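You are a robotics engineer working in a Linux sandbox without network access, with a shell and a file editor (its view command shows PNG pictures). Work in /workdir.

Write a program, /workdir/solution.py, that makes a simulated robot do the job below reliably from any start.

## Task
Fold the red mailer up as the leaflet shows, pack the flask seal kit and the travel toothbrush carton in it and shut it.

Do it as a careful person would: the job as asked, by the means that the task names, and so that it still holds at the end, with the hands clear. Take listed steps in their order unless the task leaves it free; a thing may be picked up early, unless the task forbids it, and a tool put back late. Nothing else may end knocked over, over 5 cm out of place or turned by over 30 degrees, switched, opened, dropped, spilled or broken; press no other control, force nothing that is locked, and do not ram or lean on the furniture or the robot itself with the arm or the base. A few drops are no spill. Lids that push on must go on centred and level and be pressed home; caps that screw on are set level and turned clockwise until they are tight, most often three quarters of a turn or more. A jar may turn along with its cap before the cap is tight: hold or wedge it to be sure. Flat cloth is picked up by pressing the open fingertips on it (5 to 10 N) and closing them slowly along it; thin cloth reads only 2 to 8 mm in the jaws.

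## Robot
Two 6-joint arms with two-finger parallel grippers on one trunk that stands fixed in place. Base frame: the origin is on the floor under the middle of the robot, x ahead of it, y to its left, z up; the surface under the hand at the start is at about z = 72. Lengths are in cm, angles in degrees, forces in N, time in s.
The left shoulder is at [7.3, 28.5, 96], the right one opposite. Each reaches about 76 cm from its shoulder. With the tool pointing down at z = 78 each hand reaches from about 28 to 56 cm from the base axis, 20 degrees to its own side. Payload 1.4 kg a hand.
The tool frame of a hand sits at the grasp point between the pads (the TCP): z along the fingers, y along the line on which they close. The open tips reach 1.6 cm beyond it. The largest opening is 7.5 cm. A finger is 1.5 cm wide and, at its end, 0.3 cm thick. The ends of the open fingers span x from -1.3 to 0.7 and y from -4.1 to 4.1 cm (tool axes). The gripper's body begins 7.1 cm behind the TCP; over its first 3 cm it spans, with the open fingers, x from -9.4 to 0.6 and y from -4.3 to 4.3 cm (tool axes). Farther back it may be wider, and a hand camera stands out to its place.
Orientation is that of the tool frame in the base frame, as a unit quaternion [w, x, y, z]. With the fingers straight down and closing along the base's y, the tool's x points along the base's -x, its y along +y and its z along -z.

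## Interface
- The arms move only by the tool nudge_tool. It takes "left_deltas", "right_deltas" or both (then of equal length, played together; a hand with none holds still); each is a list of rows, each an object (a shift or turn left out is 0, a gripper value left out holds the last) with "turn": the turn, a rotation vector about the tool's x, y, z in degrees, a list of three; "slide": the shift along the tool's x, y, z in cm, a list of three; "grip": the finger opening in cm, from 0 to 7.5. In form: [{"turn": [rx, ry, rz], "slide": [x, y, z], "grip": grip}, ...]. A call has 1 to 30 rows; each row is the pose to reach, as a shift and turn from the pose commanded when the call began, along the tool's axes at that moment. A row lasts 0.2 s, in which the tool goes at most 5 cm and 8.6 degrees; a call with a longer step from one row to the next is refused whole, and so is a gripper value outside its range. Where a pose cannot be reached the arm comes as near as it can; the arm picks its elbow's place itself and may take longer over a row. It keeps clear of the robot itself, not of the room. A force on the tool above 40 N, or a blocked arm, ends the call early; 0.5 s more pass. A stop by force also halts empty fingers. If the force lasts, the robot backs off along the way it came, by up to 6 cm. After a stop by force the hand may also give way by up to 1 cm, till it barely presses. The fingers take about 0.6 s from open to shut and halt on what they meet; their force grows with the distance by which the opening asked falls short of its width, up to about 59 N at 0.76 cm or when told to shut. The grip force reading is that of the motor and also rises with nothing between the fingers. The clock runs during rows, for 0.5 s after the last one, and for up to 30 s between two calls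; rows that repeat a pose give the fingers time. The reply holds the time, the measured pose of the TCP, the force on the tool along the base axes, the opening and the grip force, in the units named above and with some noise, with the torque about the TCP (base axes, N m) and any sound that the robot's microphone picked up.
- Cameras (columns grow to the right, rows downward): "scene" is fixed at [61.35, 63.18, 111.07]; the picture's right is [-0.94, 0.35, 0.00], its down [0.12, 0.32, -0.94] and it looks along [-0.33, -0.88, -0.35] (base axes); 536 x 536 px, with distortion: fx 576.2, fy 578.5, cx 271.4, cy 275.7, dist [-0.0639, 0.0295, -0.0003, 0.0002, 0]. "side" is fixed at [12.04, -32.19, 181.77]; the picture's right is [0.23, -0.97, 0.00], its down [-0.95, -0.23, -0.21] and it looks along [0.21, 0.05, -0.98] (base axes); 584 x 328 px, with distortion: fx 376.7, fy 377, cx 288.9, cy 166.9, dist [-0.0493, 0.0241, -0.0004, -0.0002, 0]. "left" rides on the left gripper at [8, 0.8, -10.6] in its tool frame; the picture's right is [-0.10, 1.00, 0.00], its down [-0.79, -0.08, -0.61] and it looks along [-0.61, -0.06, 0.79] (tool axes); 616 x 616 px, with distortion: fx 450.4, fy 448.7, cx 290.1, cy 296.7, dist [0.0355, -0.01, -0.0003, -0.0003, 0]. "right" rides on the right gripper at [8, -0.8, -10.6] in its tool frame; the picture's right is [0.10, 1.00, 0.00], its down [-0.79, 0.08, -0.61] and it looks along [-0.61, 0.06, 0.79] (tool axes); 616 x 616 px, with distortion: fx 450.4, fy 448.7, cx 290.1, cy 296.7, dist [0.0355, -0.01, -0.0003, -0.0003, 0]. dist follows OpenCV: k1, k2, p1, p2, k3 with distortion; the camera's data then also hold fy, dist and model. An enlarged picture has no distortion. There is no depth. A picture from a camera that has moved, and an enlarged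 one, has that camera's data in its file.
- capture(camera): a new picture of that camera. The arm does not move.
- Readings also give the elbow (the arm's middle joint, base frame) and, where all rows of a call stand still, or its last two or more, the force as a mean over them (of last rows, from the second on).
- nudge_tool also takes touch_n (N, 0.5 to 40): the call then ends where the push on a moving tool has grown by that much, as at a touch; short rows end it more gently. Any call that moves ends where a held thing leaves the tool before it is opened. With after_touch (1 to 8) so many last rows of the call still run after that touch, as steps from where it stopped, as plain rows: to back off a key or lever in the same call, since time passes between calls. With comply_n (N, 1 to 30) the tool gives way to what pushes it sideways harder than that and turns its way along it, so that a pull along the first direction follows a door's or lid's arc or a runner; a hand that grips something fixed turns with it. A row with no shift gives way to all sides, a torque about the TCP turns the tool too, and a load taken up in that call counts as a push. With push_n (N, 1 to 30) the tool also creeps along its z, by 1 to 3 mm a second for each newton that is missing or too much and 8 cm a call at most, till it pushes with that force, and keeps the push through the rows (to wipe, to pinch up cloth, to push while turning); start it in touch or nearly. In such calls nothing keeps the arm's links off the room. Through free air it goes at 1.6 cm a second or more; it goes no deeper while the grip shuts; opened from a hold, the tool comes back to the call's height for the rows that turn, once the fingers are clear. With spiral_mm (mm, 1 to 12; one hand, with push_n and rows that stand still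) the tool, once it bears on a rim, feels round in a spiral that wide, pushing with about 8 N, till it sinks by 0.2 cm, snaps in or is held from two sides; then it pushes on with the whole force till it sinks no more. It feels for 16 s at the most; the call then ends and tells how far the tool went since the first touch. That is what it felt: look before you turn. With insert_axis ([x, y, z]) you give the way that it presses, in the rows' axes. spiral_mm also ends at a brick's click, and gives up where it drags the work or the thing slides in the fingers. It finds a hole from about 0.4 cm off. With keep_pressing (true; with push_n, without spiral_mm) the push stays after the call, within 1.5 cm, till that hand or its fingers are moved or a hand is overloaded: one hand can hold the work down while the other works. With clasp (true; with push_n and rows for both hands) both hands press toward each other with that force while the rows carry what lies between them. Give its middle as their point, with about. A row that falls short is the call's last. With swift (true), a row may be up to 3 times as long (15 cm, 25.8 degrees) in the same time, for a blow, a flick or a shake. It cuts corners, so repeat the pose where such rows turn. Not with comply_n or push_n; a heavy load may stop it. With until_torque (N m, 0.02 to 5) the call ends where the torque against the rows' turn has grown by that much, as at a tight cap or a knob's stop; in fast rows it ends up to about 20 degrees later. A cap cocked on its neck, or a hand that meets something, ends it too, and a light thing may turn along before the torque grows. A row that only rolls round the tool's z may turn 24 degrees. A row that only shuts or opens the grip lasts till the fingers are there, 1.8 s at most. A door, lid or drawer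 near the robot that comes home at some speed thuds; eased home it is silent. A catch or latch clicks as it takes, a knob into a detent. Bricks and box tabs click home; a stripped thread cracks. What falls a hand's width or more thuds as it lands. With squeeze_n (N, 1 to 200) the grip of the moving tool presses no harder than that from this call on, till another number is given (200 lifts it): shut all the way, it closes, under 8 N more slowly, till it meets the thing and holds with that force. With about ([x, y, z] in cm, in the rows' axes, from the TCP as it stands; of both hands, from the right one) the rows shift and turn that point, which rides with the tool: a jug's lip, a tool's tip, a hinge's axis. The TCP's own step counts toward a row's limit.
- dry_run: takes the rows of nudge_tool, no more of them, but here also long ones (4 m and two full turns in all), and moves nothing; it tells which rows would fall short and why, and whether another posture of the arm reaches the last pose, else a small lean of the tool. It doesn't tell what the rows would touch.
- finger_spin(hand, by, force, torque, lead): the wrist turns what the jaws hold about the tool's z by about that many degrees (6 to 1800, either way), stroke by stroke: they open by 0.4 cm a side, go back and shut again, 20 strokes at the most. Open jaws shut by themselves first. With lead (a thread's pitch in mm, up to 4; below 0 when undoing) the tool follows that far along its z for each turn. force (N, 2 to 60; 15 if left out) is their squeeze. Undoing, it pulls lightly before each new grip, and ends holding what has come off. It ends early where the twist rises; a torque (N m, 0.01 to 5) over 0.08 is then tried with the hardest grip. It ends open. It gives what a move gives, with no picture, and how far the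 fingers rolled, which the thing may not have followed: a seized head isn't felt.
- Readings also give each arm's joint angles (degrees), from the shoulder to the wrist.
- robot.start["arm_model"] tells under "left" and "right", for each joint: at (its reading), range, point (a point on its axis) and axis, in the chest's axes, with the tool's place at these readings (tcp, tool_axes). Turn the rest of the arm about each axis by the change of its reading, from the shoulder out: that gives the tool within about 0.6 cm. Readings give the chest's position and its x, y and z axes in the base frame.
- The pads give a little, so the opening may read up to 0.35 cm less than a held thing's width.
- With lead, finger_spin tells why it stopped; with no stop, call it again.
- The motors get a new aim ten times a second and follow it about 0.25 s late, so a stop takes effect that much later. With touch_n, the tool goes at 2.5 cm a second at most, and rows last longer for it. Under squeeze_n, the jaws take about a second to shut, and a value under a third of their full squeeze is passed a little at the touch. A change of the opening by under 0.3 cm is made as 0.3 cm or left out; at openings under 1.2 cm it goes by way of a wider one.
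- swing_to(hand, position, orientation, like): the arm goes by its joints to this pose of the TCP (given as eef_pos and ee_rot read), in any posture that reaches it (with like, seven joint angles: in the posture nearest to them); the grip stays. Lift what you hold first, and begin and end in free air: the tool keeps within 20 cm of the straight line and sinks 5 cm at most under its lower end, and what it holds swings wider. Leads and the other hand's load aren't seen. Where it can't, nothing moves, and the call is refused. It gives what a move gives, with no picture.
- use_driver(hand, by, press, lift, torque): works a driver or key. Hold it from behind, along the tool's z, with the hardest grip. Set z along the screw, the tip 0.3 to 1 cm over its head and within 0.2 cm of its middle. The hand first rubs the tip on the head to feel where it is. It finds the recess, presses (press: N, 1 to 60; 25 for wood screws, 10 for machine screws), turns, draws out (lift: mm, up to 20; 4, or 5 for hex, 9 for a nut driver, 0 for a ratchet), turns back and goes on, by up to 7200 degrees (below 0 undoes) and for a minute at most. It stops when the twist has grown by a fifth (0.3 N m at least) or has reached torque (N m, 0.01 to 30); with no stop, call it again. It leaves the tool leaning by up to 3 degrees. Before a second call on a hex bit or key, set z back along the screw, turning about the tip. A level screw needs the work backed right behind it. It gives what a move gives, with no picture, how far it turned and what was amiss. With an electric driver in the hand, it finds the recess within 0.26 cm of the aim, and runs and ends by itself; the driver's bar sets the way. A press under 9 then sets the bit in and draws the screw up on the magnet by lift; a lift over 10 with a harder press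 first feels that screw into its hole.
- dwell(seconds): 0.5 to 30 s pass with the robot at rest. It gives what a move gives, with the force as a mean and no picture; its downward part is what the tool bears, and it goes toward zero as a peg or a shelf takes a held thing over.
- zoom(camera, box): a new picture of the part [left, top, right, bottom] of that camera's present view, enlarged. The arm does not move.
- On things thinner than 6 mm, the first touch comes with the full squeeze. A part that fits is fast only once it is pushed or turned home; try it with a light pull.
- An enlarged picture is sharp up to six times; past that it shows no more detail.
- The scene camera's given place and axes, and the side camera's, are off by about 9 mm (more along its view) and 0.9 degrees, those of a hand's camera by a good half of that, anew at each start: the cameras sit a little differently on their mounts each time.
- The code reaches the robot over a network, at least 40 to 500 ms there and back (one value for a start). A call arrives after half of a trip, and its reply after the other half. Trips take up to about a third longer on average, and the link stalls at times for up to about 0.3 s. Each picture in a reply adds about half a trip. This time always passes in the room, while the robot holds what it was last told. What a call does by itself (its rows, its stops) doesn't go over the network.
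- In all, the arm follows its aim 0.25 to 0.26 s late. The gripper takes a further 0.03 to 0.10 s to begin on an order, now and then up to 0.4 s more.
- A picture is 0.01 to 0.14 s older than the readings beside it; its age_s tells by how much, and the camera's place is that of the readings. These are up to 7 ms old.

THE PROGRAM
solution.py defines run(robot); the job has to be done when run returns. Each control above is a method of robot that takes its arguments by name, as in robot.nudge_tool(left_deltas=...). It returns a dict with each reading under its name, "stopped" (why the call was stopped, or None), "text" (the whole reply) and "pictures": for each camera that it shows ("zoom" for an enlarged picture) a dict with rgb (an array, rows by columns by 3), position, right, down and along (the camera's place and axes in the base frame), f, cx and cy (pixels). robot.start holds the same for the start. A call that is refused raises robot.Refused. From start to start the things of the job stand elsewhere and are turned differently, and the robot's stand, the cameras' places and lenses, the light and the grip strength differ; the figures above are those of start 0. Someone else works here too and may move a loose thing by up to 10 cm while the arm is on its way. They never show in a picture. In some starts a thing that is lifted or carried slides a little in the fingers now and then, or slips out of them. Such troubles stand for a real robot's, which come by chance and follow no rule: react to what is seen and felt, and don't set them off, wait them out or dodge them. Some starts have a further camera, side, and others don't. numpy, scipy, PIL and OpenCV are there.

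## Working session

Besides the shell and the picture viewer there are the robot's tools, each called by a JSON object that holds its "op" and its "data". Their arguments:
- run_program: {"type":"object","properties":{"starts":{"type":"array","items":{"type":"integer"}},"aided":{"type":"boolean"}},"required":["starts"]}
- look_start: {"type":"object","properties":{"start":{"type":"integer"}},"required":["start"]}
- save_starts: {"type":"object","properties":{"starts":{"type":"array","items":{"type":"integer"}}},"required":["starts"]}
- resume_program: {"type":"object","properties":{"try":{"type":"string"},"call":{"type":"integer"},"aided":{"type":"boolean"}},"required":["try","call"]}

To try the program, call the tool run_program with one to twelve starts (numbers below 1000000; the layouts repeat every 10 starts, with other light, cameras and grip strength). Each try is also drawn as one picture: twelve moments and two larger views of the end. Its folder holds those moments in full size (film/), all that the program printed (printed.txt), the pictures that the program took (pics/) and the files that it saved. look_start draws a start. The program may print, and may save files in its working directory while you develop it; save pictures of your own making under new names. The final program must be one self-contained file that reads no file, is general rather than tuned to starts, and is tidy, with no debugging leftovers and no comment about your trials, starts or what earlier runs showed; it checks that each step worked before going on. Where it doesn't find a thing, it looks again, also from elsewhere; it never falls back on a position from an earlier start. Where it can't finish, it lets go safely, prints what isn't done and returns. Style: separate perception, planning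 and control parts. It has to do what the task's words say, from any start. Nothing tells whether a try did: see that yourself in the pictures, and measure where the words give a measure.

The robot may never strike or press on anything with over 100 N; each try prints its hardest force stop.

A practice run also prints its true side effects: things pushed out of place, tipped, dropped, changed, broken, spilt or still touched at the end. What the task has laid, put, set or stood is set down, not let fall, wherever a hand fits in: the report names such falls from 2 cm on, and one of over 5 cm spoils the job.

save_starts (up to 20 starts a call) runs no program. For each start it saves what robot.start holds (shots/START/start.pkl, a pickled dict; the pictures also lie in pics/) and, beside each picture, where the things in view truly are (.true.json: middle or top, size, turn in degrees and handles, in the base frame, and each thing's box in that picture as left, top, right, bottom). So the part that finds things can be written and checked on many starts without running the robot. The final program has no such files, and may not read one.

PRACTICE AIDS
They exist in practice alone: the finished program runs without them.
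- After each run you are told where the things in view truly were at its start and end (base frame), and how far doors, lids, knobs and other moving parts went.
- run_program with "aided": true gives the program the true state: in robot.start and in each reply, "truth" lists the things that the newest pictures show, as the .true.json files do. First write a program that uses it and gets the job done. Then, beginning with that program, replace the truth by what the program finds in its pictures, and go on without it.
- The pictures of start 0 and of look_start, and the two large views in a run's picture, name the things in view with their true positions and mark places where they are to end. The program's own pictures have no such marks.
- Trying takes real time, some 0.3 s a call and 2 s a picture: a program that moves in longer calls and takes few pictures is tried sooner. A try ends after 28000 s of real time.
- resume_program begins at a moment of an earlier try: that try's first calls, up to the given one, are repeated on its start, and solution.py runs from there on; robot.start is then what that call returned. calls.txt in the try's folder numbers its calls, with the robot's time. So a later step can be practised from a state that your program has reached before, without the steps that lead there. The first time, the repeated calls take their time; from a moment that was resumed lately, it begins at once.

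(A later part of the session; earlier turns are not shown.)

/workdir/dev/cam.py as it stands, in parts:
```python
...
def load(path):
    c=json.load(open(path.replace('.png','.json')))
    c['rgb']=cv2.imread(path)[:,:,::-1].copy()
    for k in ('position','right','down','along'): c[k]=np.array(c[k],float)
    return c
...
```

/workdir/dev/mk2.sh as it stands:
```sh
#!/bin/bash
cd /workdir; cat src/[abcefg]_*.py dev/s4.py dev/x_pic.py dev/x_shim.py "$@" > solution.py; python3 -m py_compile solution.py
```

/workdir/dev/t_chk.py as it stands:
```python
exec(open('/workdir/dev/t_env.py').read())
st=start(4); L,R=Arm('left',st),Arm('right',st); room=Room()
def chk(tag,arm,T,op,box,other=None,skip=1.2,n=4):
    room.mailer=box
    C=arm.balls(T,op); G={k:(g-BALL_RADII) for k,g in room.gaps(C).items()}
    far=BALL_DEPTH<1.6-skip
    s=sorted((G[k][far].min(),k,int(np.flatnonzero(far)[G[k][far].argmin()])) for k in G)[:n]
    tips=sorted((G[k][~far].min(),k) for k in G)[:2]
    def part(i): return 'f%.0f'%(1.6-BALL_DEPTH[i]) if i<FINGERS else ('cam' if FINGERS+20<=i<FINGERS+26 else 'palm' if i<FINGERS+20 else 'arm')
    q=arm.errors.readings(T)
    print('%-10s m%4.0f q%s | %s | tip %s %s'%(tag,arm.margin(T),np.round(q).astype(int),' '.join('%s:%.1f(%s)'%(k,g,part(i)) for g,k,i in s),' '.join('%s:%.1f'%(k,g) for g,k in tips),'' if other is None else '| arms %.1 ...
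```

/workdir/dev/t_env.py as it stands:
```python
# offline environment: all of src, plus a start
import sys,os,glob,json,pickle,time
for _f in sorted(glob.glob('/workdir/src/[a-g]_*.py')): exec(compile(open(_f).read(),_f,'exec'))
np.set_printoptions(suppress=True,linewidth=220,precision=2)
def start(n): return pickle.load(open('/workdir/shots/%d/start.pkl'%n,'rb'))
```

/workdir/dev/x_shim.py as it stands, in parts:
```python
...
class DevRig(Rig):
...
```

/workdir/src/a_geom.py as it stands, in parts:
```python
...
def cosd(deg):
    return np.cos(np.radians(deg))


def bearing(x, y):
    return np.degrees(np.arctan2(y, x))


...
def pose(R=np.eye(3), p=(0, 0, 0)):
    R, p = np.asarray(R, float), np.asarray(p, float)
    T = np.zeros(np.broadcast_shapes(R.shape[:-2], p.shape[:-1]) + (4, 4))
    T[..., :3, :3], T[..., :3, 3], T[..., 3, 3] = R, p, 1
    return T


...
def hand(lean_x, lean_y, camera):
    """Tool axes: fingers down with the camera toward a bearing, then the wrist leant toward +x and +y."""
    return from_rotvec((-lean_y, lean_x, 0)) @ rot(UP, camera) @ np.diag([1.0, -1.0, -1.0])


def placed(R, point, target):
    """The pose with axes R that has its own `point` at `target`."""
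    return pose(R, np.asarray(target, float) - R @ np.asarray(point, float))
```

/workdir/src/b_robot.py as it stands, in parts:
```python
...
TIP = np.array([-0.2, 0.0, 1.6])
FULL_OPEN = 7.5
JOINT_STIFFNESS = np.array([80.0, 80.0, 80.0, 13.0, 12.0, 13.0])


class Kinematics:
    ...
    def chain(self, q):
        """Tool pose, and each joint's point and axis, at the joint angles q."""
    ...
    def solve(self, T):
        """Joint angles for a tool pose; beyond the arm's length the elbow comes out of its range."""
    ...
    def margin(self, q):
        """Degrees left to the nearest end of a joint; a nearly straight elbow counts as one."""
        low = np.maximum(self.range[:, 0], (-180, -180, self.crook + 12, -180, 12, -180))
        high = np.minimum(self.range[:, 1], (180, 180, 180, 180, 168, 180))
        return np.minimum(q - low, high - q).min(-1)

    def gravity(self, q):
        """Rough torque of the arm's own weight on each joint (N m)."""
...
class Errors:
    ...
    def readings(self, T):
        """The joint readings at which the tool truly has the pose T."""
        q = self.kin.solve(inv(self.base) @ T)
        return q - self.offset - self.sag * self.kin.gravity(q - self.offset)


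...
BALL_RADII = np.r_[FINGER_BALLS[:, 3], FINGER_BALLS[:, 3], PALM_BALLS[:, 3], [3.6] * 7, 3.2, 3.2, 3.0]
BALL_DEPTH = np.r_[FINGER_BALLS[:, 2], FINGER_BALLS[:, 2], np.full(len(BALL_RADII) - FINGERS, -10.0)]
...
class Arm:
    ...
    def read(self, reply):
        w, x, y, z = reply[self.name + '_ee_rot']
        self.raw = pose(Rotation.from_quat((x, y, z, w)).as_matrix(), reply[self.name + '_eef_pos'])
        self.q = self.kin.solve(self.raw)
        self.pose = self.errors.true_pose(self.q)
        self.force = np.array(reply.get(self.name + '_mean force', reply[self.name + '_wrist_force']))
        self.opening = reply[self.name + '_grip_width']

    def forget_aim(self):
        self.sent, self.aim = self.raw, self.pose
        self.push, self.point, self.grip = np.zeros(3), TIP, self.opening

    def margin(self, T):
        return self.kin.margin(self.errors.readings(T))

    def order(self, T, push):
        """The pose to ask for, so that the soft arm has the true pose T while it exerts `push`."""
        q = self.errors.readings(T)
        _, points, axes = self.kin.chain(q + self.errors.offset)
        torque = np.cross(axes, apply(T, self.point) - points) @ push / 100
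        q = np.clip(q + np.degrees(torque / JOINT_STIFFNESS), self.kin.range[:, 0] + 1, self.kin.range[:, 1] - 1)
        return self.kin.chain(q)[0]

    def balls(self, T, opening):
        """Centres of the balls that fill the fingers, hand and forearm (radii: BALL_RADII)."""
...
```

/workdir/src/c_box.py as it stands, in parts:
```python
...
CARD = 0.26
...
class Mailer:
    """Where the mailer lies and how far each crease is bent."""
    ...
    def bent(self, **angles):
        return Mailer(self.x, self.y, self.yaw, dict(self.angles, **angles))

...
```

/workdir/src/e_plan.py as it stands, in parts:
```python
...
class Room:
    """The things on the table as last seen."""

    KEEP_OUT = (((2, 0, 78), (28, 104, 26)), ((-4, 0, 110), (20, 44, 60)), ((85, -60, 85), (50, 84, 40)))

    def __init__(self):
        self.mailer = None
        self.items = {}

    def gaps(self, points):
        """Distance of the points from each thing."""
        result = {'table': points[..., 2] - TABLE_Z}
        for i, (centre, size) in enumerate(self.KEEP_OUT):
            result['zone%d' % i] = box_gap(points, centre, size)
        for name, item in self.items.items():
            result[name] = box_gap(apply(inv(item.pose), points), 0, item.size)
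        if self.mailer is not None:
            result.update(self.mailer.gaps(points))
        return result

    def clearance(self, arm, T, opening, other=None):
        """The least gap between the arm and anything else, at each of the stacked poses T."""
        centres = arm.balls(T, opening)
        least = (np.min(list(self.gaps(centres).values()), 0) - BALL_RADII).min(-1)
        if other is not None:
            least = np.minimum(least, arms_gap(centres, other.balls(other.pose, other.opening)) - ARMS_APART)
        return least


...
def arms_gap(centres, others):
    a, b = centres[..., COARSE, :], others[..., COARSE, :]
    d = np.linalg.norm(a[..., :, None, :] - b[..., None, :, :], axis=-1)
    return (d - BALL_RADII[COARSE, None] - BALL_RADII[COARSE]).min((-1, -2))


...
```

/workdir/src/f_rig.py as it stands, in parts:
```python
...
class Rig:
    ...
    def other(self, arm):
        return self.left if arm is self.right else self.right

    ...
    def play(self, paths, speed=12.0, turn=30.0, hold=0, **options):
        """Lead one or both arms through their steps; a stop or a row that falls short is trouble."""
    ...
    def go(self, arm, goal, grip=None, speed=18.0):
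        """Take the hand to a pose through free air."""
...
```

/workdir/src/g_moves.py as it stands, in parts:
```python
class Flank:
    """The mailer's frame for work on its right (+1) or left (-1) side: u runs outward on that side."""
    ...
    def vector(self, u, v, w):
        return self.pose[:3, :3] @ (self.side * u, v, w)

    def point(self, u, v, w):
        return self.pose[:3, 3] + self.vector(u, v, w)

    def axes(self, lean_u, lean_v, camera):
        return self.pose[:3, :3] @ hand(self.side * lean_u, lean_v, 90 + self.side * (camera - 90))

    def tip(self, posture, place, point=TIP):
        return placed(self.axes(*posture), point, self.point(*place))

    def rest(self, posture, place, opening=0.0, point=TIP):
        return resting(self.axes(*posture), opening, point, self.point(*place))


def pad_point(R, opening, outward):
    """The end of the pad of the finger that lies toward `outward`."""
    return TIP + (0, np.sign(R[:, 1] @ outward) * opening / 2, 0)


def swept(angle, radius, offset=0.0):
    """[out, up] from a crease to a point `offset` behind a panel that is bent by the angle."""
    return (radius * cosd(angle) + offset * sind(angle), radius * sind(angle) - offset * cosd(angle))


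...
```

{"op": "run_program", "data": {"starts": [4], "aided": true}}

```text
start 4: the program ran to its end; ended at 102 s after 73 calls; force stops 0; side effects: none; picture: runs/027_start4/film.png
truly, at the start (base frame, cm): red mailer middle [45.6, 6.1, 72.1], turned -102.0 degrees; flask seal kit middle [56.2, 40.2, 72.9], turned -168.0 degrees; red mailer inside top [46.0, 6.0, 72.3], turned -102.0 degrees; travel toothbrush carton middle [52.6, -21.5, 72.9], turned -156.0 degrees; red mailer right inner wall middle [41.3, -13.3, 72.1], turned to -0.0 degrees (shut 90.0, open 0.0); red mailer right wall top middle [42.0, -10.0, 72.1], turned to -0.0 degrees (shut 90.0, open 0.0); red mailer left inner wall middle [49.9, 25.5, 72.1], turned to -0.0 degrees (shut 90.0, open 0.0)
truly, at the end (base frame, cm): red mailer middle [43.5, 4.2, 72.1], turned -95.0 degrees; flask seal kit middle [56.2, 40.2, 72.9], turned -168.0 degrees; red mailer inside top [43.9, 4.1, 72.3], turned -95.0 degrees; travel toothbrush carton middle [52.6, -21.5, 72.9], turned -156.0 degrees; red mailer left inner wall middle [45.1, 24.0, 72.2], turned to -0.0 degrees (shut 90.0, open 0.0); red mailer left wall top middle [44.9, 20.6, 72.2], turned to 0.0 degrees (shut 90.0, open 0.0); red mailer right inner wall middle [41.9, -15.6, 72.2], turned to -0.0 degrees (shut 90.0, open 0.0); red mailer left front ear middle [36.3, 16.6, 72.2], turned to 0.0 degrees (shut 90.0, open 0.0); red mailer left outer wall middle [44.6, 17.1, 72.2], turned to 0.0 degrees (shut 90.0, open 0.0); red mailer right wall top middle [42.2, -12.3, 72.2], turned to 0.0 degrees (shut 90.0, open 0.0); red mailer right outer wall middle [42.4, -8.8, 72.2], turned to 0.1 degrees (shut 90.0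, open 0.0); red mailer right front ear middle [34.4, -6.9, 72.2], turned to 0.0 degrees (shut 90.0, open 0.0); red mailer left back ear middle [52.6, 14.8, 73.4], turned to 34.1 degrees (shut 90.0, open 0.0); red mailer right back ear middle [50.7, -8.2, 72.2], turned to 0.4 degrees (shut 90.0, open 0.0); red mailer front wall middle [35.3, 4.9, 72.2], turned to 0.0 degrees (shut 90.0, open 0.0); red mailer left lid wing middle [60.8, 13.8, 72.2], turned to 0.0 degrees (shut 90.0, open 0.0)
truly, parts that move: red mailer right inner wall turns from 90 (shut) to 0 (open) degrees: -0 at the start, -0 to -0 on the way, -0 at the end; red mailer right wall top turns from 90 (shut) to 0 (open) degrees: -0 at the start, -0 to -0 on the way, 0 at the end; red mailer left inner wall turns from 90 (shut) to 0 (open) degrees: -0 at the start, -0 to -0 on the way, -0 at the end; red mailer left front ear turns from 90 (shut) to 0 (open) degrees: -0 at the start, -0 to -0 on the way, 0 at the end; red mailer left wall top turns from 90 (shut) to 0 (open) degrees: -0 at the start, -0 to -0 on the way, 0 at the end; red mailer left outer wall turns from 90 (shut) to 0 (open) degrees: -0 at the start, -0 to -0 on the way, 0 at the end; red mailer left back ear turns from 90 (shut) to 0 (open) degrees: 0 at the start, 0 to 58.9 on the way, 34.1 at the end; red mailer front wall turns from 90 (shut) to 0 (open) degrees: 0 at the start, 0 to 0 on the way, 0 at the end
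```

```bash
cd /workdir; dev/lg | cut -c1-200
```

```text
    left down at [-16.09, -7.01, -0.03] aim [-16.05, -7.1, -0.02] F [-0.28, -2.01, 2.1] open 0.0
    right down at [16.03, 6.96, 0.12] aim [16.05, 7.1, 0.01] F [0.64, -2.93, 1.7] open 0.0
    left end at [-14.53, -5.33, 0.02] aim [-14.85, -5.9, -0.02] F [-1.07, 5.1, 0.99] open 0.0
    right end at [14.53, 6.72, 0.3] aim [14.85, 5.9, 0.03] F [4.81, -7.52, 1.47] open 0.0
    left end at [-14.59, -5.66, 0.03] aim [-15.17, -6.47, -0.02] F [-0.14, 5.2, 0.39] open 0.0
    right end at [14.43, 6.62, 0.25] aim [15.17, 5.08, 0.03] F [-1.08, 7.08, -0.2] open 0.0
wanted 43.0 5.0 -88.0
#9 dragged box 43.7 5.1 -88 
    left pushed at [-13.65, 7.98, 0.03] aim [-14.25, 8.0, -0.0] F [-6.05, 2.76, 2.74] open 4.5
    left top at [-13.26, 8.32, 1.8] aim [-13.14, 8.0, 3.05] F [-3.16, 9.92, -1.6] open 4.49
#20 pry box 43.7 5.1 -88 back_earL=20
#23 pried box 43.7 5.1 -88 back_earL=4
    left  at [-13.21, 8.7, 0.2] aim [-11.0, 8.0, 0.21] F [-8.23, 7.79, -1.9] open 0.0
#35 under box 43.7 4.9 -90 back_earL=12
    left  at [-11.03, 9.07, 0.2] aim [-8.67, 7.71, 0.21] F [-5.8, 0.6, 2.2] open 0.0
#38 under box 43.6 4.3 -94 back_earL=27
    left 60 at [-10.77, 7.16, 1.99] aim [-9.75, 6.69, 2.87] F [-1.76, -0.62, -0.2] open 0.0
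#41 sweep 60 box 43.5 4.2 -95 back_earL=59
    left 100 at [-9.89, 3.97, 4.16] aim [-9.66, 4.1, 4.89] F [-1.69, 2.16, -1.7] open 0.0
#44 sweep 100 box 43.5 4.2 -95 back_earL=34
    left 130 at [-9.65, 1.62, 3.77] aim [-9.35, 1.58, 4.41] F [-1.68, 1.96, -1.9] open 0.0
#47 sweep 130 box 43.5 4.2 -95 back_earL=34
    left 150 at [-9.51, 0.25, 2.68] aim [-9.2, 0.28, 3.24] F [-0.65, 1.65, -1.4] open 0.0
#50 sweep 150 box 43.5 4.2 -95 back_earL=34
#55 free box 43.5 4.2 -95 back_earL=34
#59 back done box 43.5 4.2 -95 back_earL=34
probe 34 (0, -45, 0) -0.0 ['every row is in reach']
probe 34 (25, -40, 15) -1.6 ['every row is in reach']
probe 32 (0, -45, 0) -1.7 ['every row is in reach']
probe 32 (25, -40, 15) -3.3 ['every row is in reach']
probe 30 (0, -45, 0) -3.1 ["left hand would fall short: row 1 (row 1: the arm would meet the robot's body; short by 1.2 cm and 5.0 degrees; no clear posture reaches the last pose from here; it does wi
probe 30 (25, -40, 15) -3.6 ["left hand would fall short: row 1 (row 1: the arm would meet the robot's body; short by 1.0 cm and 5.0 degrees; no clear posture reaches the last pose from here; it does 
probe 28 (0, -45, 0) -3.1 ["left hand would fall short: row 1 (row 1: the arm would meet the robot's body; short by 2.3 cm and 9.0 degrees; no clear posture reaches the last pose from here; it does wi
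probe 28 (25, -40, 15) -3.6 ["left hand would fall short: row 1 (row 1: the arm would meet the robot's body; short by 2.4 cm and 10.0 degrees; no clear posture reaches the last pose from here; it does
probe 26 (0, -45, 0) -3.2 ["left hand would fall short: row 1 (row 1: the arm would meet the robot's body; short by 3.3 cm and 13.0 degrees; no clear posture reaches the last pose from here; it does w
probe 26 (25, -40, 15) -3.4 ["left hand would fall short: row 1 (row 1: the arm would meet the robot's body; short by 3.7 cm and 15.0 degrees; no clear posture reaches the last pose from here; it does
probe 24 (0, -45, 0) -3.2 ["left hand would fall short: row 1 (row 1: the arm would meet the robot's body; short by 4.4 cm and 17.0 degrees; no clear posture reaches the last pose from here; it does w
probe 24 (25, -40, 15) -3.2 ["left hand would fall short: row 1 (row 1: the arm would meet the robot's body; short by 4.8 cm and 20.0 degrees; no clear posture reaches the last pose from here; it does
```

```bash
cd /workdir; cat > dev/e8.py <<'E'

def run(robot):
    room = Room(); rig = DevRig(robot, room); rng = np.random.default_rng(0); D = []
    for k in range(7):
        base = {}
        for a in rig.arms:
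            while True:
                p = np.array([rng.uniform(30, 58), a.side * rng.uniform(20, 40), rng.uniform(84, 92)])
                T = placed(hand(*rng.uniform(-45, 45, 2), bearing(*(a.kin.point[0, :2] - p[:2])) + rng.uniform(-60, 60)), TIP, p)
                if a.margin(T) > 14 and room.clearance(a, T, 7.5) > 4: break
            rig.go(a, T); base[a] = a.kin.solve(T)
        for j in range(9):
            amp = (4, 4, 1.5, 4, 4, 1.5, 4, 0.7, 4)[j]
            for a in rig.arms:
                a.qq = base[a] + rng.uniform(-amp, amp, 6) if amp == 4 else a.qq + rng.uniform(-amp, amp, 6)
            q0 = {a: (a.kin.solve(a.sent), a.q) for a in rig.arms}
            rig.play({a: [a.kin.chain(a.qq)[0]] for a in rig.arms}, speed=(3, 12)[j % 2], turn=(8, 30)[j % 2], hold=1)
            for a in rig.arms: D.append((a.name, j, *q0[a], a.kin.solve(a.sent), a.q, a.kin.gravity(a.q)))
    pickle.dump(D, open('fr.pkl', 'wb'))
E
dev/mk2.sh dev/e8.py && python3 dev/mock2.py 4
```

```text
ok 79 calls 158 s robot 1 s cpu
```

{"op": "run_program", "data": {"starts": [4,7,12]}}

```text
start 4: the program ran to its end; ended at 164 s after 79 calls; force stops 0; side effects: none; picture: runs/028_start4/film.png
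truly, at the start (base frame, cm): red mailer middle [45.6, 6.1, 72.1], turned -102.0 degrees; flask seal kit middle [56.2, 40.2, 72.9], turned -168.0 degrees; red mailer inside top [46.0, 6.0, 72.3], turned -102.0 degrees; travel toothbrush carton middle [52.6, -21.5, 72.9], turned -156.0 degrees; red mailer right inner wall middle [41.3, -13.3, 72.1], turned to -0.0 degrees (shut 90.0, open 0.0); red mailer right wall top middle [42.0, -10.0, 72.1], turned to -0.0 degrees (shut 90.0, open 0.0); red mailer left inner wall middle [49.9, 25.5, 72.1], turned to -0.0 degrees (shut 90.0, open 0.0)
truly, at the end (base frame, cm): red mailer middle [45.6, 6.1, 72.1], turned -102.0 degrees; flask seal kit middle [56.2, 40.2, 72.9], turned -168.0 degrees; red mailer inside top [46.0, 6.0, 72.3], turned -102.0 degrees; travel toothbrush carton middle [52.6, -21.5, 72.9], turned -156.0 degrees; red mailer left inner wall middle [49.9, 25.5, 72.1], turned to -0.0 degrees (shut 90.0, open 0.0); red mailer left front ear middle [40.2, 19.4, 72.1], turned to -0.0 degrees (shut 90.0, open 0.0); red mailer right inner wall middle [41.3, -13.3, 72.1], turned to -0.0 degrees (shut 90.0, open 0.0); red mailer left wall top middle [49.1, 22.2, 72.1], turned to -0.0 degrees (shut 90.0, open 0.0); red mailer right wall top middle [42.0, -10.0, 72.1], turned to -0.0 degrees (shut 90.0, open 0.0); red mailer left outer wall middle [48.4, 18.8, 72.1], turned to -0.0 degrees (shut 90.0, open 0.0); red mailer right back ear middle [51.0, -7.1, 72.1], turned to 0.0 degrees (shut 90.0, open 0.0); red mailer right outer wall middle [42.8, -6.6, 72.1], turned to -0.0 degrees (shut 90.0, open 0.0); red mailer right lid wing middle [59.3, -8.2, 72.1], turned to 0.0 degrees (shut 90.0, open 0.0);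 red mailer right front ear middle [35.1, -3.6, 72.1], turned to -0.0 degrees (shut 90.0, open 0.0); red mailer left back ear middle [56.1, 15.8, 72.1], turned to 0.0 degrees (shut 90.0, open 0.0); red mailer front wall middle [37.5, 7.9, 72.1], turned to 0.0 degrees (shut 90.0, open 0.0)
truly, parts that move: red mailer right inner wall turns from 90 (shut) to 0 (open) degrees: -0 at the start, -0 to -0 on the way, -0 at the end; red mailer right wall top turns from 90 (shut) to 0 (open) degrees: -0 at the start, -0 to -0 on the way, -0 at the end; red mailer left inner wall turns from 90 (shut) to 0 (open) degrees: -0 at the start, -0 to -0 on the way, -0 at the end; red mailer left wall top turns from 90 (shut) to 0 (open) degrees: -0 at the start, -0 to -0 on the way, -0 at the end; red mailer left outer wall turns from 90 (shut) to 0 (open) degrees: -0 at the start, -0 to -0 on the way, -0 at the end; red mailer left front ear turns from 90 (shut) to 0 (open) degrees: -0 at the start, -0 to -0 on the way, -0 at the end; red mailer left back ear turns from 90 (shut) to 0 (open) degrees: 0 at the start, 0 to 0 on the way, 0 at the end; red mailer front wall turns from 90 (shut) to 0 (open) degrees: 0 at the start, 0 to 0 on the way, 0 at the end

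start 7: the program ran to its end; ended at 179 s after 79 calls; force stops 0; side effects: none; picture: runs/028_start7/film.png
truly, at the start (base frame, cm): red mailer middle [45.8, -12.2, 72.1], turned -125.0 degrees; flask seal kit middle [41.7, 11.8, 72.9], turned -44.0 degrees; red mailer inside top [46.2, -12.5, 72.3], turned -125.0 degrees; travel toothbrush carton middle [46.1, -41.4, 72.9], turned -32.0 degrees; red mailer front wall middle [39.1, -7.5, 72.1], turned to 0.0 degrees (shut 90.0, open 0.0); red mailer right inner wall middle [34.4, -28.5, 72.1], turned to -0.0 degrees (shut 90.0, open 0.0); red mailer right wall top middle [36.4, -25.7, 72.1], turned to -0.0 degrees (shut 90.0, open 0.0); red mailer right outer wall middle [38.4, -22.9, 72.1], turned to -0.0 degrees (shut 90.0, open 0.0); red mailer left front ear middle [45.9, 2.1, 72.1], turned to -0.0 degrees (shut 90.0, open 0.0); red mailer right front ear middle [32.4, -17.1, 72.1], turned to -0.0 degrees (shut 90.0, open 0.0); red mailer right back ear middle [45.8, -26.5, 72.1], turned to 0.0 degrees (shut 90.0, open 0.0); red mailer right lid wing middle [53.0, -30.7, 72.1], turned to 0.0 degrees (shut 90.0, open 0.0); red mailer left outer wall middle [53.3, -1.6, 72.1], turned to -0.0 degrees (shut 90.0, open 0.0); red mailer back wall middle [52.7, -17.0, 72.1], turned to -0.0 degrees (shut 90.0, open 0.0); red mailer left wall top middle [55.3, 1.3, 72.1], turned to -0.0 degrees (shut 90.0, open 0.0); red mailer left inner wall middle [57.3, 4.0, 72.1], turned to -0.0 degrees (shut 90.0, open 0.0)
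truly, at the end (base frame, cm): red mailer middle [45.8, -12.2, 72.1], turned -125.0 degrees; flask seal kit middle [41.7, 11.8, 72.9], turned -44.0 degrees; red mailer inside top [46.2, -12.5, 72.3], turned -125.0 degrees; travel toothbrush carton middle [46.1, -41.4, 72.9], turned -32.0 degrees; red mailer right back ear middle [45.8, -26.5, 72.1], turned to 0.0 degrees (shut 90.0, open 0.0); red mailer back wall middle [52.7, -17.0, 72.1], turned to -0.0 degrees (shut 90.0, open 0.0); red mailer right lid wing middle [53.0, -30.7, 72.1], turned to 0.0 degrees (shut 90.0, open 0.0); red mailer right outer wall middle [38.4, -22.9, 72.1], turned to -0.0 degrees (shut 90.0, open 0.0); red mailer lid middle [59.3, -21.7, 72.1], turned to -0.0 degrees (shut 90.0, open 0.0); red mailer right wall top middle [36.4, -25.7, 72.1], turned to -0.0 degrees (shut 90.0, open 0.0); red mailer right inner wall middle [34.4, -28.5, 72.1], turned to -0.0 degrees (shut 90.0, open 0.0); red mailer right front ear middle [32.4, -17.1, 72.1], turned to -0.0 degrees (shut 90.0, open 0.0); red mailer tuck flap middle [65.7, -26.2, 72.1], turned to -0.0 degrees (shut 90.0, open 0.0); red mailer front wall middle [39.1, -7.5, 72.1], turned to 0.0 degrees (shut 90.0, open 0.0); red mailer left back ear middle [59.3, -7.3, 72.1], turned to 0.0 degrees (shut 90.0, open 0.0); red mailer left lid wing middle [65.6, -12.7, 72.1], turned to 0.0 degrees (shut 90.0, open 0.0)
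truly, parts that move: red mailer front wall turns from 90 (shut) to 0 (open) degrees: 0 at the start, 0 to 0 on the way, 0 at the end; red mailer right inner wall turns from 90 (shut) to 0 (open) degrees: -0 at the start, -0 to -0 on the way, -0 at the end; red mailer right wall top turns from 90 (shut) to 0 (open) degrees: -0 at the start, -0 to -0 on the way, -0 at the end; red mailer right outer wall turns from 90 (shut) to 0 (open) degrees: -0 at the start, -0 to -0 on the way, -0 at the end; red mailer left front ear turns from 90 (shut) to 0 (open) degrees: -0 at the start, -0 to -0 on the way, -0 at the end; red mailer right front ear turns from 90 (shut) to 0 (open) degrees: -0 at the start, -0 to -0 on the way, -0 at the end; red mailer right back ear turns from 90 (shut) to 0 (open) degrees: 0 at the start, 0 to 0 on the way, 0 at the end; red mailer right lid wing turns from 90 (shut) to 0 (open) degrees: 0 at the start, 0 to 0 on the way, 0 at the end

start 12: the program ran to its end; ended at 173 s after 79 calls; force stops 0; side effects: none; picture: runs/028_start12/film.png
truly, at the start (base frame, cm): red mailer middle [45.7, -7.1, 72.1], turned -82.0 degrees; flask seal kit middle [49.7, 29.4, 72.9], turned -55.0 degrees; red mailer inside top [46.1, -7.1, 72.3], turned -82.0 degrees; travel toothbrush carton middle [35.4, -37.1, 72.9], turned -119.0 degrees; red mailer front wall middle [37.5, -8.2, 72.1], turned to 0.0 degrees (shut 90.0, open 0.0); red mailer right front ear middle [39.2, -19.8, 72.1], turned to -0.0 degrees (shut 90.0, open 0.0); red mailer left front ear middle [36.1, 3.5, 72.1], turned to -0.0 degrees (shut 90.0, open 0.0); red mailer right outer wall middle [47.4, -20.0, 72.1], turned to -0.0 degrees (shut 90.0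, open 0.0); red mailer right wall top middle [47.9, -23.5, 72.1], turned to -0.0 degrees (shut 90.0, open 0.0); red mailer right inner wall middle [48.3, -26.8, 72.1], turned to -0.0 degrees (shut 90.0, open 0.0); red mailer left outer wall middle [44.0, 5.8, 72.1], turned to -0.0 degrees (shut 90.0, open 0.0); red mailer back wall middle [54.0, -6.0, 72.1], turned to -0.0 degrees (shut 90.0, open 0.0); red mailer right back ear middle [55.3, -17.7, 72.1], turned to 0.0 degrees (shut 90.0, open 0.0); red mailer left wall top middle [43.6, 9.2, 72.1], turned to -0.0 degrees (shut 90.0, open 0.0); red mailer left inner wall middle [43.1, 12.6, 72.1], turned to -0.0 degrees (shut 90.0, open 0.0); red mailer left back ear middle [52.3, 5.6, 72.1], turned to 0.0 degrees (shut 90.0, open 0.0)
truly, at the end (base frame, cm): red mailer middle [45.7, -7.1, 72.1], turned -82.0 degrees; flask seal kit middle [49.7, 29.4, 72.9], turned -55.0 degrees; red mailer inside top [46.1, -7.1, 72.3], turned -82.0 degrees; travel toothbrush carton middle [35.4, -37.1, 72.9], turned -119.0 degrees; red mailer right wall top middle [47.9, -23.5, 72.1], turned to -0.0 degrees (shut 90.0, open 0.0); red mailer right inner wall middle [48.3, -26.8, 72.1], turned to -0.0 degrees (shut 90.0, open 0.0); red mailer right outer wall middle [47.4, -20.0, 72.1], turned to -0.0 degrees (shut 90.0, open 0.0); red mailer right back ear middle [55.3, -17.7, 72.1], turned to 0.0 degrees (shut 90.0, open 0.0); red mailer right front ear middle [39.2, -19.8, 72.1], turned to -0.0 degrees (shut 90.0, open 0.0); red mailer right lid wing middle [63.5, -15.9, 72.1], turned to 0.0 degrees (shut 90.0, open 0.0); red mailer back wall middle [54.0, -6.0, 72.1], turned to -0.0 degrees (shut 90.0, open 0.0); red mailer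 front wall middle [37.5, -8.2, 72.1], turned to 0.0 degrees (shut 90.0, open 0.0); red mailer left inner wall middle [43.1, 12.6, 72.1], turned to -0.0 degrees (shut 90.0, open 0.0); red mailer lid middle [62.0, -5.0, 72.1], turned to -0.0 degrees (shut 90.0, open 0.0); red mailer left wall top middle [43.6, 9.2, 72.1], turned to -0.0 degrees (shut 90.0, open 0.0); red mailer left outer wall middle [44.0, 5.8, 72.1], turned to -0.0 degrees (shut 90.0, open 0.0)
truly, parts that move: red mailer front wall turns from 90 (shut) to 0 (open) degrees: 0 at the start, 0 to 0 on the way, 0 at the end; red mailer right front ear turns from 90 (shut) to 0 (open) degrees: -0 at the start, -0 to -0 on the way, -0 at the end; red mailer left front ear turns from 90 (shut) to 0 (open) degrees: -0 at the start, -0 to -0 on the way, -0 at the end; red mailer right outer wall turns from 90 (shut) to 0 (open) degrees: -0 at the start, -0 to -0 on the way, -0 at the end; red mailer right wall top turns from 90 (shut) to 0 (open) degrees: -0 at the start, -0 to -0 on the way, -0 at the end; red mailer right inner wall turns from 90 (shut) to 0 (open) degrees: -0 at the start, -0 to -0 on the way, -0 at the end; red mailer left outer wall turns from 90 (shut) to 0 (open) degrees: -0 at the start, -0 to -0 on the way, -0 at the end; red mailer back wall turns from 90 (shut) to 0 (open) degrees: -0 at the start, -0 to -0 on the way, -0 at the end
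```

```bash
cd /workdir; python3 - <<'E'
import pickle,numpy as np
np.set_printoptions(suppress=True,linewidth=200,precision=2)
for n in (4,7,12):
  D=pickle.load(open(f'runs/028_start{n}/fr.pkl','rb'))
  for side in ('left','right'):
    A=[d for d in D if d[0]==side]; c0,r0,c1,r1,g=[np.array([d[i] for d in A]) for i in range(2,7)]
    e=c1-r1; d=c1-c0; out=[]
    for j in range(6):
        m=np.abs(d[:,j])>2
        X=np.c_[np.sign(d[m,j]),np.sign(d[m,j])*np.abs(g[m,j]),g[m,j],np.ones(m.sum())]
        if j==0: X[:,1:3]=0
        w=np.linalg.lstsq(X,e[m,j],rcond=None)[0]
        X2=X[:,[0,3]]; w2=np.linalg.lstsq(X2,e[m,j],rcond=None)[0]
        out.append('%.2f%+.2f (%.2f|%.2f)'%(*w2,np.std(e[m,j]-X2@w2),np.std(e[m,j]-X@w)))
        if j in(1,2,3): out[-1]+=str(w)
    print(n,side,' '.join(out))
D=pickle.load(open(f'runs/028_start4/fr.pkl','rb'))
for d in [d for d in D if d[0]=='left'][:18]: print(d[1],d[4]-d[2],d[4]-d[5],d[6][1:4])
E
```

```text
4 left 0.16+0.01 (0.12|0.12) 0.33-0.04 (0.19|0.15)[-0.81  0.15 -0.02  0.07] 0.11-0.08 (0.24|0.24)[-0.27  0.08 -0.04  0.1 ] 0.24+0.02 (0.20|0.19)[ 0.38 -0.21 -0.06  0.04] 0.35+0.04 (0.12|0.12) 0.21-0.04 (0.21|0.20)
4 right 0.11+0.02 (0.12|0.12) 0.26-0.01 (0.23|0.23)[ 0.12  0.02 -0.    0.01] 0.21-0.10 (0.19|0.15)[ 1.09 -0.18  0.28 -1.45] 0.28-0.01 (0.26|0.25)[ 0.23  0.07 -0.23  0.09] 0.24-0.00 (0.15|0.15) 0.19+0.06 (0.15|0.15)
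7 left 0.18-0.01 (0.08|0.08) 0.39+0.04 (0.20|0.15)[ 1.28 -0.11 -0.16  1.31] 0.05-0.03 (0.29|0.28)[ 0.03  0.01  0.1  -0.49] 0.25+0.01 (0.25|0.24)[ 0.2   0.08 -0.09  0.04] 0.27+0.01 (0.15|0.13) 0.26-0.01 (0.17|0.17)
7 right 0.10+0.05 (0.11|0.11) 0.40+0.03 (0.19|0.17)[ 0.09  0.05 -0.01  0.09] 0.23-0.09 (0.24|0.23)[-0.11  0.07  0.11 -0.6 ] 0.28+0.07 (0.23|0.21)[ 0.4  -0.3  -0.02  0.06] 0.30+0.03 (0.15|0.14) 0.21+0.04 (0.17|0.17)
12 left 0.11-0.02 (0.12|0.12) 0.43-0.05 (0.20|0.19)[-0.31  0.09 -0.02  0.07] 0.12-0.04 (0.19|0.18)[-0.64  0.15 -0.11  0.5 ] 0.32+0.00 (0.17|0.17)[ 0.29  0.04  0.01 -0.  ] 0.21+0.00 (0.15|0.13) 0.25+0.03 (0.14|0.14)
12 right 0.18+0.01 (0.15|0.15) 0.34+0.00 (0.16|0.16)[ 0.31  0.01 -0.03  0.22] 0.22-0.15 (0.15|0.15)[ 0.    0.04 -0.07  0.19] 0.33-0.03 (0.18|0.18)[ 0.33  0.   -0.05 -0.01] 0.26+0.02 (0.17|0.16) 0.21+0.05 (0.13|0.11)
0 [ 0.93 -0.98  4.05  3.86  1.37  1.26] [ 0.13 -0.21  0.14  0.17  0.31  0.25] [7.31 3.93 0.92]
1 [-0.98  3.76 -0.54 -4.73 -0.84 -2.59] [-0.15  0.55 -0.43 -0.   -0.11 -0.15] [7.53 3.77 0.96]
2 [-1.16  0.88  0.91 -0.72  1.18 -1.25] [-0.05  0.43 -0.21  0.02  0.23 -0.09] [7.52 3.64 0.94]
3 [ 0.44 -5.83 -7.7   1.96 -3.25  3.92] [-0.1  -0.06 -0.39  0.21 -0.57 -0.29] [7.85 4.64 1.16]
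4 [ 0.33  5.55  3.24 -0.71  2.48  2.67] [0.1  0.21 0.09 0.14 0.4  0.03] [7.91 4.03 1.02]
5 [-0.22  0.63  0.67  1.31 -1.18  0.75] [ 0.05  0.18  0.46 -0.22 -0.12  0.14] [7.87 3.91 0.96]
6 [-1.91 -0.64  2.64  1.76  0.09 -6.61] [-0.12 -0.29 -0.2   0.31  0.05 -0.33] [7.55 3.61 0.86]
7 [-0.6   0.29  0.18 -0.65  0.34 -0.65] [-0.14  0.05 -0.02 -0.16  0.22 -0.2 ] [7.55 3.62 0.87]
8 [ 2.06 -4.31  0.44 -1.72 -2.09  0.6 ] [ 0.28 -0.45 -0.06  0.14 -0.07  0.1 ] [7.4  3.95 0.98]
0 [ 2.85  0.07 -1.25  3.92 -1.4  -2.75] [ 0.03  0.23 -0.31  0.15 -0.4  -0.38] [ 7.78  3.63 -0.61]
1 [-0.17 -1.99 -1.59 -2.83  3.09 -0.11] [ 0.03 -0.26 -0.   -0.21  0.45 -0.04] [ 7.87  3.91 -0.45]
2 [ 0.05 -1.23  1.55  0.14 -1.47  0.8 ] [ 0.02 -0.7   0.48 -0.17 -0.4   0.18] [ 7.76  3.89 -0.46]
3 [-2.14  3.79  5.11 -4.61 -0.2   3.98] [-0.13  0.1   0.06 -0.13 -0.21  0.15] [ 7.71  3.47 -0.56]
4 [ 2.19 -1.05 -0.3   5.35  3.43 -5.15] [ 0.27 -0.12 -0.15  0.22  0.31 -0.09] [ 7.54  3.4  -0.67]
5 [ 0.48 -0.56  0.69 -0.18  0.03  0.83] [ 0.03 -0.41 -0.02  0.12  0.13  0.14] [ 7.49  3.38 -0.67]
6 [-5.61  4.48 -1.87 -1.63 -0.94  3.39] [-0.32  0.32 -0.27 -0.23 -0.45  0.11] [ 7.83  3.27 -0.69]
7 [ 0.65  0.36 -0.01 -0.11  0.54 -0.62] [ 0.19  0.39 -0.26 -0.02  0.04 -0.16] [ 7.85  3.26 -0.69]
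8 [ 0.66 -4.47 -2.   -3.18 -3.88 -4.26] [ 0.04 -0.59  0.19 -0.31 -0.26 -0.26] [ 7.9   3.73 -0.46]
```

```bash
cd /workdir; python3 - <<'E'
s=open('src/b_robot.py').read()
s=s.replace("JOINT_STIFFNESS = np.array([80.0, 80.0, 80.0, 13.0, 12.0, 13.0])\n","JOINT_STIFFNESS = np.array([80.0, 80.0, 80.0, 13.0, 12.0, 13.0])\nJOINT_STICTION = np.array([0.17, 0.42, 0.28, 0.25, 0.28, 0.22])\n")
s=s.replace("""        self.push, self.point, self.grip = np.zeros(3), TIP, self.opening
""","""        self.push, self.point, self.grip = np.zeros(3), TIP, self.opening
        self.wanted, self.lead = self.q, np.zeros(6)
""")
s=s.replace('''        """The pose to ask for, so that the soft arm has the true pose T while it exerts `push`."""
        q = self.errors.readings(T)
''','''        """The next pose to ask for, so that the soft, sticky arm gets to the true pose T and exerts `push`."""
        q = self.errors.readings(T)
        self.lead = np.clip(self.lead + 2.5 * (q - self.wanted), -JOINT_STICTION, JOINT_STICTION)
        self.wanted = q
''')
s=s.replace("""        q = np.clip(q + np.degrees(torque / JOINT_STIFFNESS), self.kin.range[:, 0] + 1, self.kin.range[:, 1] - 1)
        return self.kin.chain(q)[0]
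""","""        q = q + self.lead + np.degrees(torque / JOINT_STIFFNESS)
        return self.kin.chain(np.clip(q, self.kin.range[:, 0] + 1, self.kin.range[:, 1] - 1))[0]
""")
open('src/b_robot.py','w').write(s)
s=open('src/e_plan.py').read()
s=s.replace("((2, 0, 78), (28, 104, 26))","((0, 0, 75), (28, 104, 24))")
open('src/e_plan.py','w').write(s)
E
cat > /tmp/c1.py <<'E'
exec(open('/workdir/dev/t_chk.py').read())
for cx,cy,yaw in ((43,10,180),):
    B=Mailer(cx,cy,yaw); f=Flank(B,1)
    for hp in ((0,-58,0),(8,-57,8)):
        H=f.rest(hp,(0,-3,CARD)); chk('hold',L,H,0,B.bent(back=140,flap=22))
    H=f.rest((0,-58,0),(0,-3,CARD))
    Rl=f.axes(0,7,0); p=pad_point(Rl,4.5,f.vector(0,1,0)); chk('pry',R,f.rest((0,7,0),(0,27.3,0),4.5,p),4.5,B,(L,H,0))
    for (v,w),an in (((28,.7),(0,0,22)),((22.5,5),(10,9,36)),((19,8.5),(22,15,22)),((14.5,10),(37,18,22)),((10,8),(54,14,22)),((7.3,5.2),(70,5,22))):
        chk('scoop',R,f.tip((0,55,0),(0,v,w)),0,B.bent(back=an[0],lid=an[1],flap=an[2]),(L,H,0))
    for a,le in ((90,45),(115,35),(140,20)):
        o,u=swept(a,5,0.4)
        chk('sweep%d'%a,R,f.tip((0,le,0),(0,5.15+o,.13+u)),0,B.bent(back=a,flap=22),(L,H,0))
    B=B.bent(back=83,lid=3,flap=20)
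    for hp in ((30,-8,0),(40,-5,0),(40,-10,-10),(45,-5,20)):
        H=f.rest(hp,(5,2.6,CARD)); chk('hold2',R,H,0,B.bent(front=140))
    H=f.rest((40,-5,0),(5,2.6,CARD))
    for u in (3,-2.5):
        Rl=f.axes(0,-7,0); p=pad_point(Rl,4.5,f.vector(0,-1,0)); chk('pry',L,f.rest((0,-7,0),(u,-11.5,0),4.5,p),4.5,B,(R,H,0))
        chk('prytop',L,f.rest((0,-7,0),(u,-9.6,4.5),4.5,p),4.5,B.bent(front=45),(R,H,0))
        chk('scoop',L,f.rest((0,-50,0),(u,-12.5,0)),0,B.bent(front=22),(R,H,0))
        for a,le in ((60,50),(90,45),(140,30)):
            o,w=swept(a,5,0.4)
            chk('sweep%d'%a,L,f.tip((0,-le,0),(u,-5.15-o,.13+w)),0,B.bent(front=a),(R,H,0))
E
python3 /tmp/c1.py
```

```text
hold       m  20 q[ 2 60 95 22 32  4] | base:0.4(f1) front:0.6(f2) table:0.7(f1) flap:1.4(palm) | tip base:0.0 table:0.3 
hold       m  22 q[  2  56 106   3  34  18] | base:0.4(f1) front:0.6(f2) table:0.7(f1) flap:1.3(palm) | tip base:0.0 table:0.3 
pry        m  50 q[17 51 89 38 83 17] | flap:0.9(f1) table:1.0(f1) lid:1.8(f1) zone2:2.8(arm) | tip table:0.0 flap:0.1 | arms 24.8
scoop      m  23 q[-4 60 91 35 35 -7] | table:0.9(f1) zone2:1.7(arm) flap:1.9(f1) wingL:6.4(f3) | tip table:0.5 flap:1.6 | arms 30.8
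scoop      m  23 q[ 4 51 97 27 35  6] | flap:0.9(f1) zone2:1.6(arm) lid:2.8(f1) wingL:4.6(f5) | tip flap:0.8 lid:1.8 | arms 25.7
scoop      m  24 q[ 8 46 98 24 36 14] | flap:-0.1(f1) lid:1.1(f1) zone2:1.9(arm) wingL:3.3(f5) | tip flap:-0.2 lid:0.1 | arms 23.2
scoop      m  25 q[14 44 98 18 37 24] | lid:-0.2(f1) flap:0.0(f3) zone2:2.3(arm) wingL:2.6(f7) | tip lid:-0.2 flap:1.4 | arms 19.7
scoop      m  28 q[20 48 97  9 40 33] | lid:0.1(f1) flap:1.3(f7) wingL:1.5(f7) back:3.7(f1) | tip lid:-0.2 back:2.8 | arms 14.8
scoop      m  29 q[23 53 95  2 41 37] | lid:0.4(f1) back:0.5(f1) wingL:2.4(f7) flap:3.0(palm) | tip back:-0.0 lid:0.2 | arms 11.1
sweep90    m  39 q[28 53 87 15 51 37] | back:0.7(f1) lid:0.7(f1) wingL:3.1(f7) flap:4.2(palm) | tip back:0.1 lid:0.7 | arms 9.5
sweep115   m  49 q[32 56 76 27 61 38] | back:1.0(f1) lid:1.1(f1) wingL:4.5(f7) base:5.2(f1) | tip back:0.2 lid:0.9 | arms 7.4
sweep140   m  26 q[38 67 52 49 74 40] | back:1.1(f1) lid:1.3(f1) base:4.2(f1) table:4.5(f1) | tip back:0.2 lid:1.0 | arms 5.2
hold2      m  48 q[ 56  59  74  36 119  54] | wingR:0.4(palm) front:0.4(f5) lid:0.6(palm) base:0.9(f1) | tip base:0.0 table:0.3 
hold2      m  42 q[ 59  53  88  19 126  53] | wingR:-0.2(palm) lid:0.1(palm) front:0.5(f5) front_earR:0.6(f5) | tip base:0.0 table:0.3 
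hold2      m  39 q[ 60  56  83  27 129  65] | lid:0.1(palm) front:0.2(f5) wingR:0.4(palm) front_earR:0.5(f5) | tip base:0.0 table:0.3 
hold2      m  37 q[ 61  55  87  16 131  34] | wingR:0.2(palm) front:0.3(f5) front_earR:0.4(f5) base:0.7(f1) | tip base:0.0 table:0.3 
pry        m  56 q[ 13  44 102  32  83  13] | front:0.8(f1) table:1.0(f1) base:2.1(f1) front_earR:5.8(f1) | tip table:0.0 front:0.0 | arms 4.4
prytop     m  48 q[15 39 99 40 83 15] | front:0.9(f1) table:5.5(f1) front_earL:5.7(f7) front_earR:5.8(f1) | tip front:0.0 table:4.5 | arms 0.7
scoop      m  29 q[-10  57  97  37  41 -15] | table:0.5(f1) front:2.3(f1) front_earL:5.5(f7) front_earR:5.7(f5) | tip table:0.0 front:2.3 | arms 13.7
sweep60    m  28 q[ -3  48 103  33  40  -5] | front:0.2(f1) front_earL:4.6(f7) table:4.6(f1) front_earR:5.8(f1) | tip front:0.0 table:4.1 | arms 8.3
sweep90    m  33 q[  2  43 105  29  45   3] | front:0.7(f1) front_earL:5.1(f7) base:5.5(f1) table:5.6(f1) | tip front:0.1 base:4.8 | arms 5.7
sweep140   m  49 q[ 14  42 104  26  61  16] | front:1.2(f1) base:4.1(f1) table:4.4(f1) front_earR:5.9(f1) | tip front:0.3 base:3.3 | arms 1.2
pry        m  46 q[11 54 83 42 83 11] | front:0.8(f1) table:1.0(f1) base:2.1(f1) front_earL:4.4(f5) | tip table:0.0 front:0.0 | arms 5.1
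prytop     m  39 q[13 49 80 49 83 13] | front:0.9(f1) front_earL:3.5(f4) table:5.5(f1) base:5.8(f1) | tip front:0.0 table:4.5 | arms 1.2
scoop      m  29 q[ -8  65  78  47  41 -13] | table:0.5(f1) front:2.3(f1) front_earL:3.3(f4) outerL:7.8(f1) | tip table:0.0 front:2.3 | arms 15.4
sweep60    m  28 q[-3 57 84 42 40 -4] | front:0.2(f1) front_earL:3.0(f5) table:4.6(f1) base:5.9(f1) | tip front:0.0 table:4.1 | arms 10.5
sweep90    m  33 q[ 2 53 87 39 45  3] | front:0.7(f1) front_earL:3.5(f5) base:5.5(f1) table:5.6(f1) | tip front:0.1 base:4.8 | arms 7.4
sweep140   m  49 q[12 51 85 36 61 14] | front:1.2(f1) base:4.1(f1) table:4.4(f1) front_earL:4.8(f5) | tip front:0.3 base:3.3 | arms 2.5
```

```bash
cd /workdir; cat >> dev/t_chk.py <<'E'
import itertools
def best(tag,arm,f,keys,op=0,other=None,lus=range(-20,61,10),lvs=range(-50,21,10),cams=range(-180,180,15),n=4,skip=2.0,rest=False):
    P=list(itertools.product(lus,lvs,cams)); Rs=np.array([f.axes(*p) for p in P]); cl=np.full(len(P),9.); mg=np.full(len(P),99.); ag=np.full(len(P),99.)
    for place,box in keys:
        room.mailer=box
        T=pose(Rs,f.point(*place)-Rs@TIP); C=arm.balls(T,op)
        g=(np.min(list(room.gaps(C).values()),0)-BALL_RADII)[:,BALL_DEPTH<1.6-skip].min(1)
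        cl=np.minimum(cl,g); mg=np.minimum(mg,arm.margin(T))
        if other: ag=np.minimum(ag,arms_gap(C,other[0].balls(other[1],other[2])))
    s=np.minimum(np.minimum(cl,mg/20),ag/4)+0.001*mg
    print(tag,' | '.join('%s c%.1f m%.0f a%.1f'%(P[i],cl[i],mg[i],ag[i]) for i in np.argsort(-s)[:n]))
E
cat > /tmp/c1.py <<'E'
exec(open('/workdir/dev/t_chk.py').read())
B=Mailer(40,0,-90,dict(front=83,back=83,lid=3,flap=20)); r,l=Flank(B,1),Flank(B,-1)
B2=B.bent(front_earL=83,back_earL=83); B3=B2.bent(outerL=90,topL=90,innerL=90)
for u in (3,4.5):
  for v in (0,-1.5): best('hold %s %s'%(u,v),L,l,[((u,v,.4),B2),((u,v,.4),B3)],skip=2.5)
H=l.rest((20,-10,-30),(4,0,CARD)); chk('hold',L,H,0,B3)
def ear(sg,a,rr=3.2,w=3.4):
    o,i=swept(a,rr,0.7); return (9.5+o,sg*(5.15+w*cosd(83)-i),w)
for sg,nm in ((-1,'front_earR'),(1,'back_earR')):
    for angs in ((0,45,90,140),(0,),(45,),(90,),(140,)):
        best('%s %s'%(nm,angs),R,r,[(ear(sg,a),B.bent(**{nm:a})) for a in angs],other=(L,H,0))
E
python3 /tmp/c1.py
```

```text
hold 3 0 (0, -30, -90) c1.4 m58 a99.0 | (-10, -30, -90) c1.3 m50 a99.0 | (10, -30, -90) c1.3 m56 a99.0 | (0, -30, -105) c1.1 m58 a99.0
hold 3 -1.5 (-20, -20, -90) c1.1 m42 a99.0 | (-20, -20, -105) c0.9 m44 a99.0 | (-10, -10, -15) c0.7 m42 a99.0 | (10, -10, 0) c0.6 m69 a99.0
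hold 4.5 0 (0, -30, -90) c1.4 m59 a99.0 | (-10, -30, -90) c1.3 m50 a99.0 | (0, -30, -105) c1.1 m59 a99.0 | (0, -30, -75) c1.1 m58 a99.0
hold 4.5 -1.5 (-20, -20, -105) c0.8 m47 a99.0 | (-20, -20, -90) c0.8 m46 a99.0 | (-10, -10, -15) c0.7 m45 a99.0 | (10, -10, 0) c0.6 m69 a99.0
hold       m  68 q[ 35  42 106  12  80 -23] | flap:-3.2(arm) lid:0.3(palm) base:0.9(f1) table:1.2(f1) | tip base:0.0 table:0.3 
front_earR (0, 45, 90, 140) (50, -20, -165) c0.2 m16 a8.6 | (60, -30, -135) c0.2 m13 a8.9 | (60, -30, -120) c0.2 m15 a9.0 | (50, -20, -30) c0.2 m22 a6.0
front_earR (0,) (-10, -50, 0) c1.2 m31 a8.1 | (0, -50, 0) c1.2 m26 a8.8 | (-20, -50, 0) c1.1 m25 a6.9 | (-20, -50, 15) c1.1 m25 a8.3
front_earR (45,) (50, -30, -135) c1.4 m26 a12.7 | (50, -20, -150) c1.3 m31 a12.6 | (50, -30, -150) c1.3 m25 a12.7 | (50, -30, -120) c1.2 m26 a12.9
front_earR (90,) (50, 0, -105) c1.4 m29 a10.7 | (50, -20, -75) c1.4 m36 a10.4 | (50, -10, -105) c1.4 m31 a10.7 | (50, -20, -90) c1.4 m35 a10.6
front_earR (140,) (40, 20, -165) c1.2 m35 a7.8 | (40, 20, -150) c1.1 m35 a8.1 | (40, 20, -180) c1.2 m21 a7.1 | (30, 20, -165) c1.0 m32 a5.7
back_earR (0, 45, 90, 140) (50, 10, -180) c-0.0 m21 a7.8 | (50, 10, 165) c-0.0 m6 a7.8 | (50, 20, 150) c0.1 m-2 a7.9 | (50, -20, 0) c-0.2 m35 a4.6
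back_earR (0,) (0, -50, 0) c0.3 m45 a1.8 | (0, -50, -180) c0.3 m10 a2.3 | (10, -50, 0) c0.2 m39 a3.0 | (20, -50, -15) c0.2 m35 a4.4
back_earR (45,) (60, 0, -60) c0.9 m18 a12.1 | (60, 0, -75) c0.9 m18 a12.2 | (60, 0, -105) c1.0 m18 a12.0 | (60, 0, -120) c1.0 m18 a11.9
back_earR (90,) (50, -10, -105) c1.4 m31 a10.1 | (50, 0, -120) c1.4 m28 a10.0 | (50, 0, -135) c1.4 m28 a9.9 | (50, -10, -120) c1.4 m30 a10.0
back_earR (140,) (40, -30, -150) c1.5 m32 a7.7 | (60, -20, 30) c1.5 m32 a6.6 | (30, -40, -135) c1.4 m35 a7.1 | (30, -30, -150) c1.4 m33 a7.2
```

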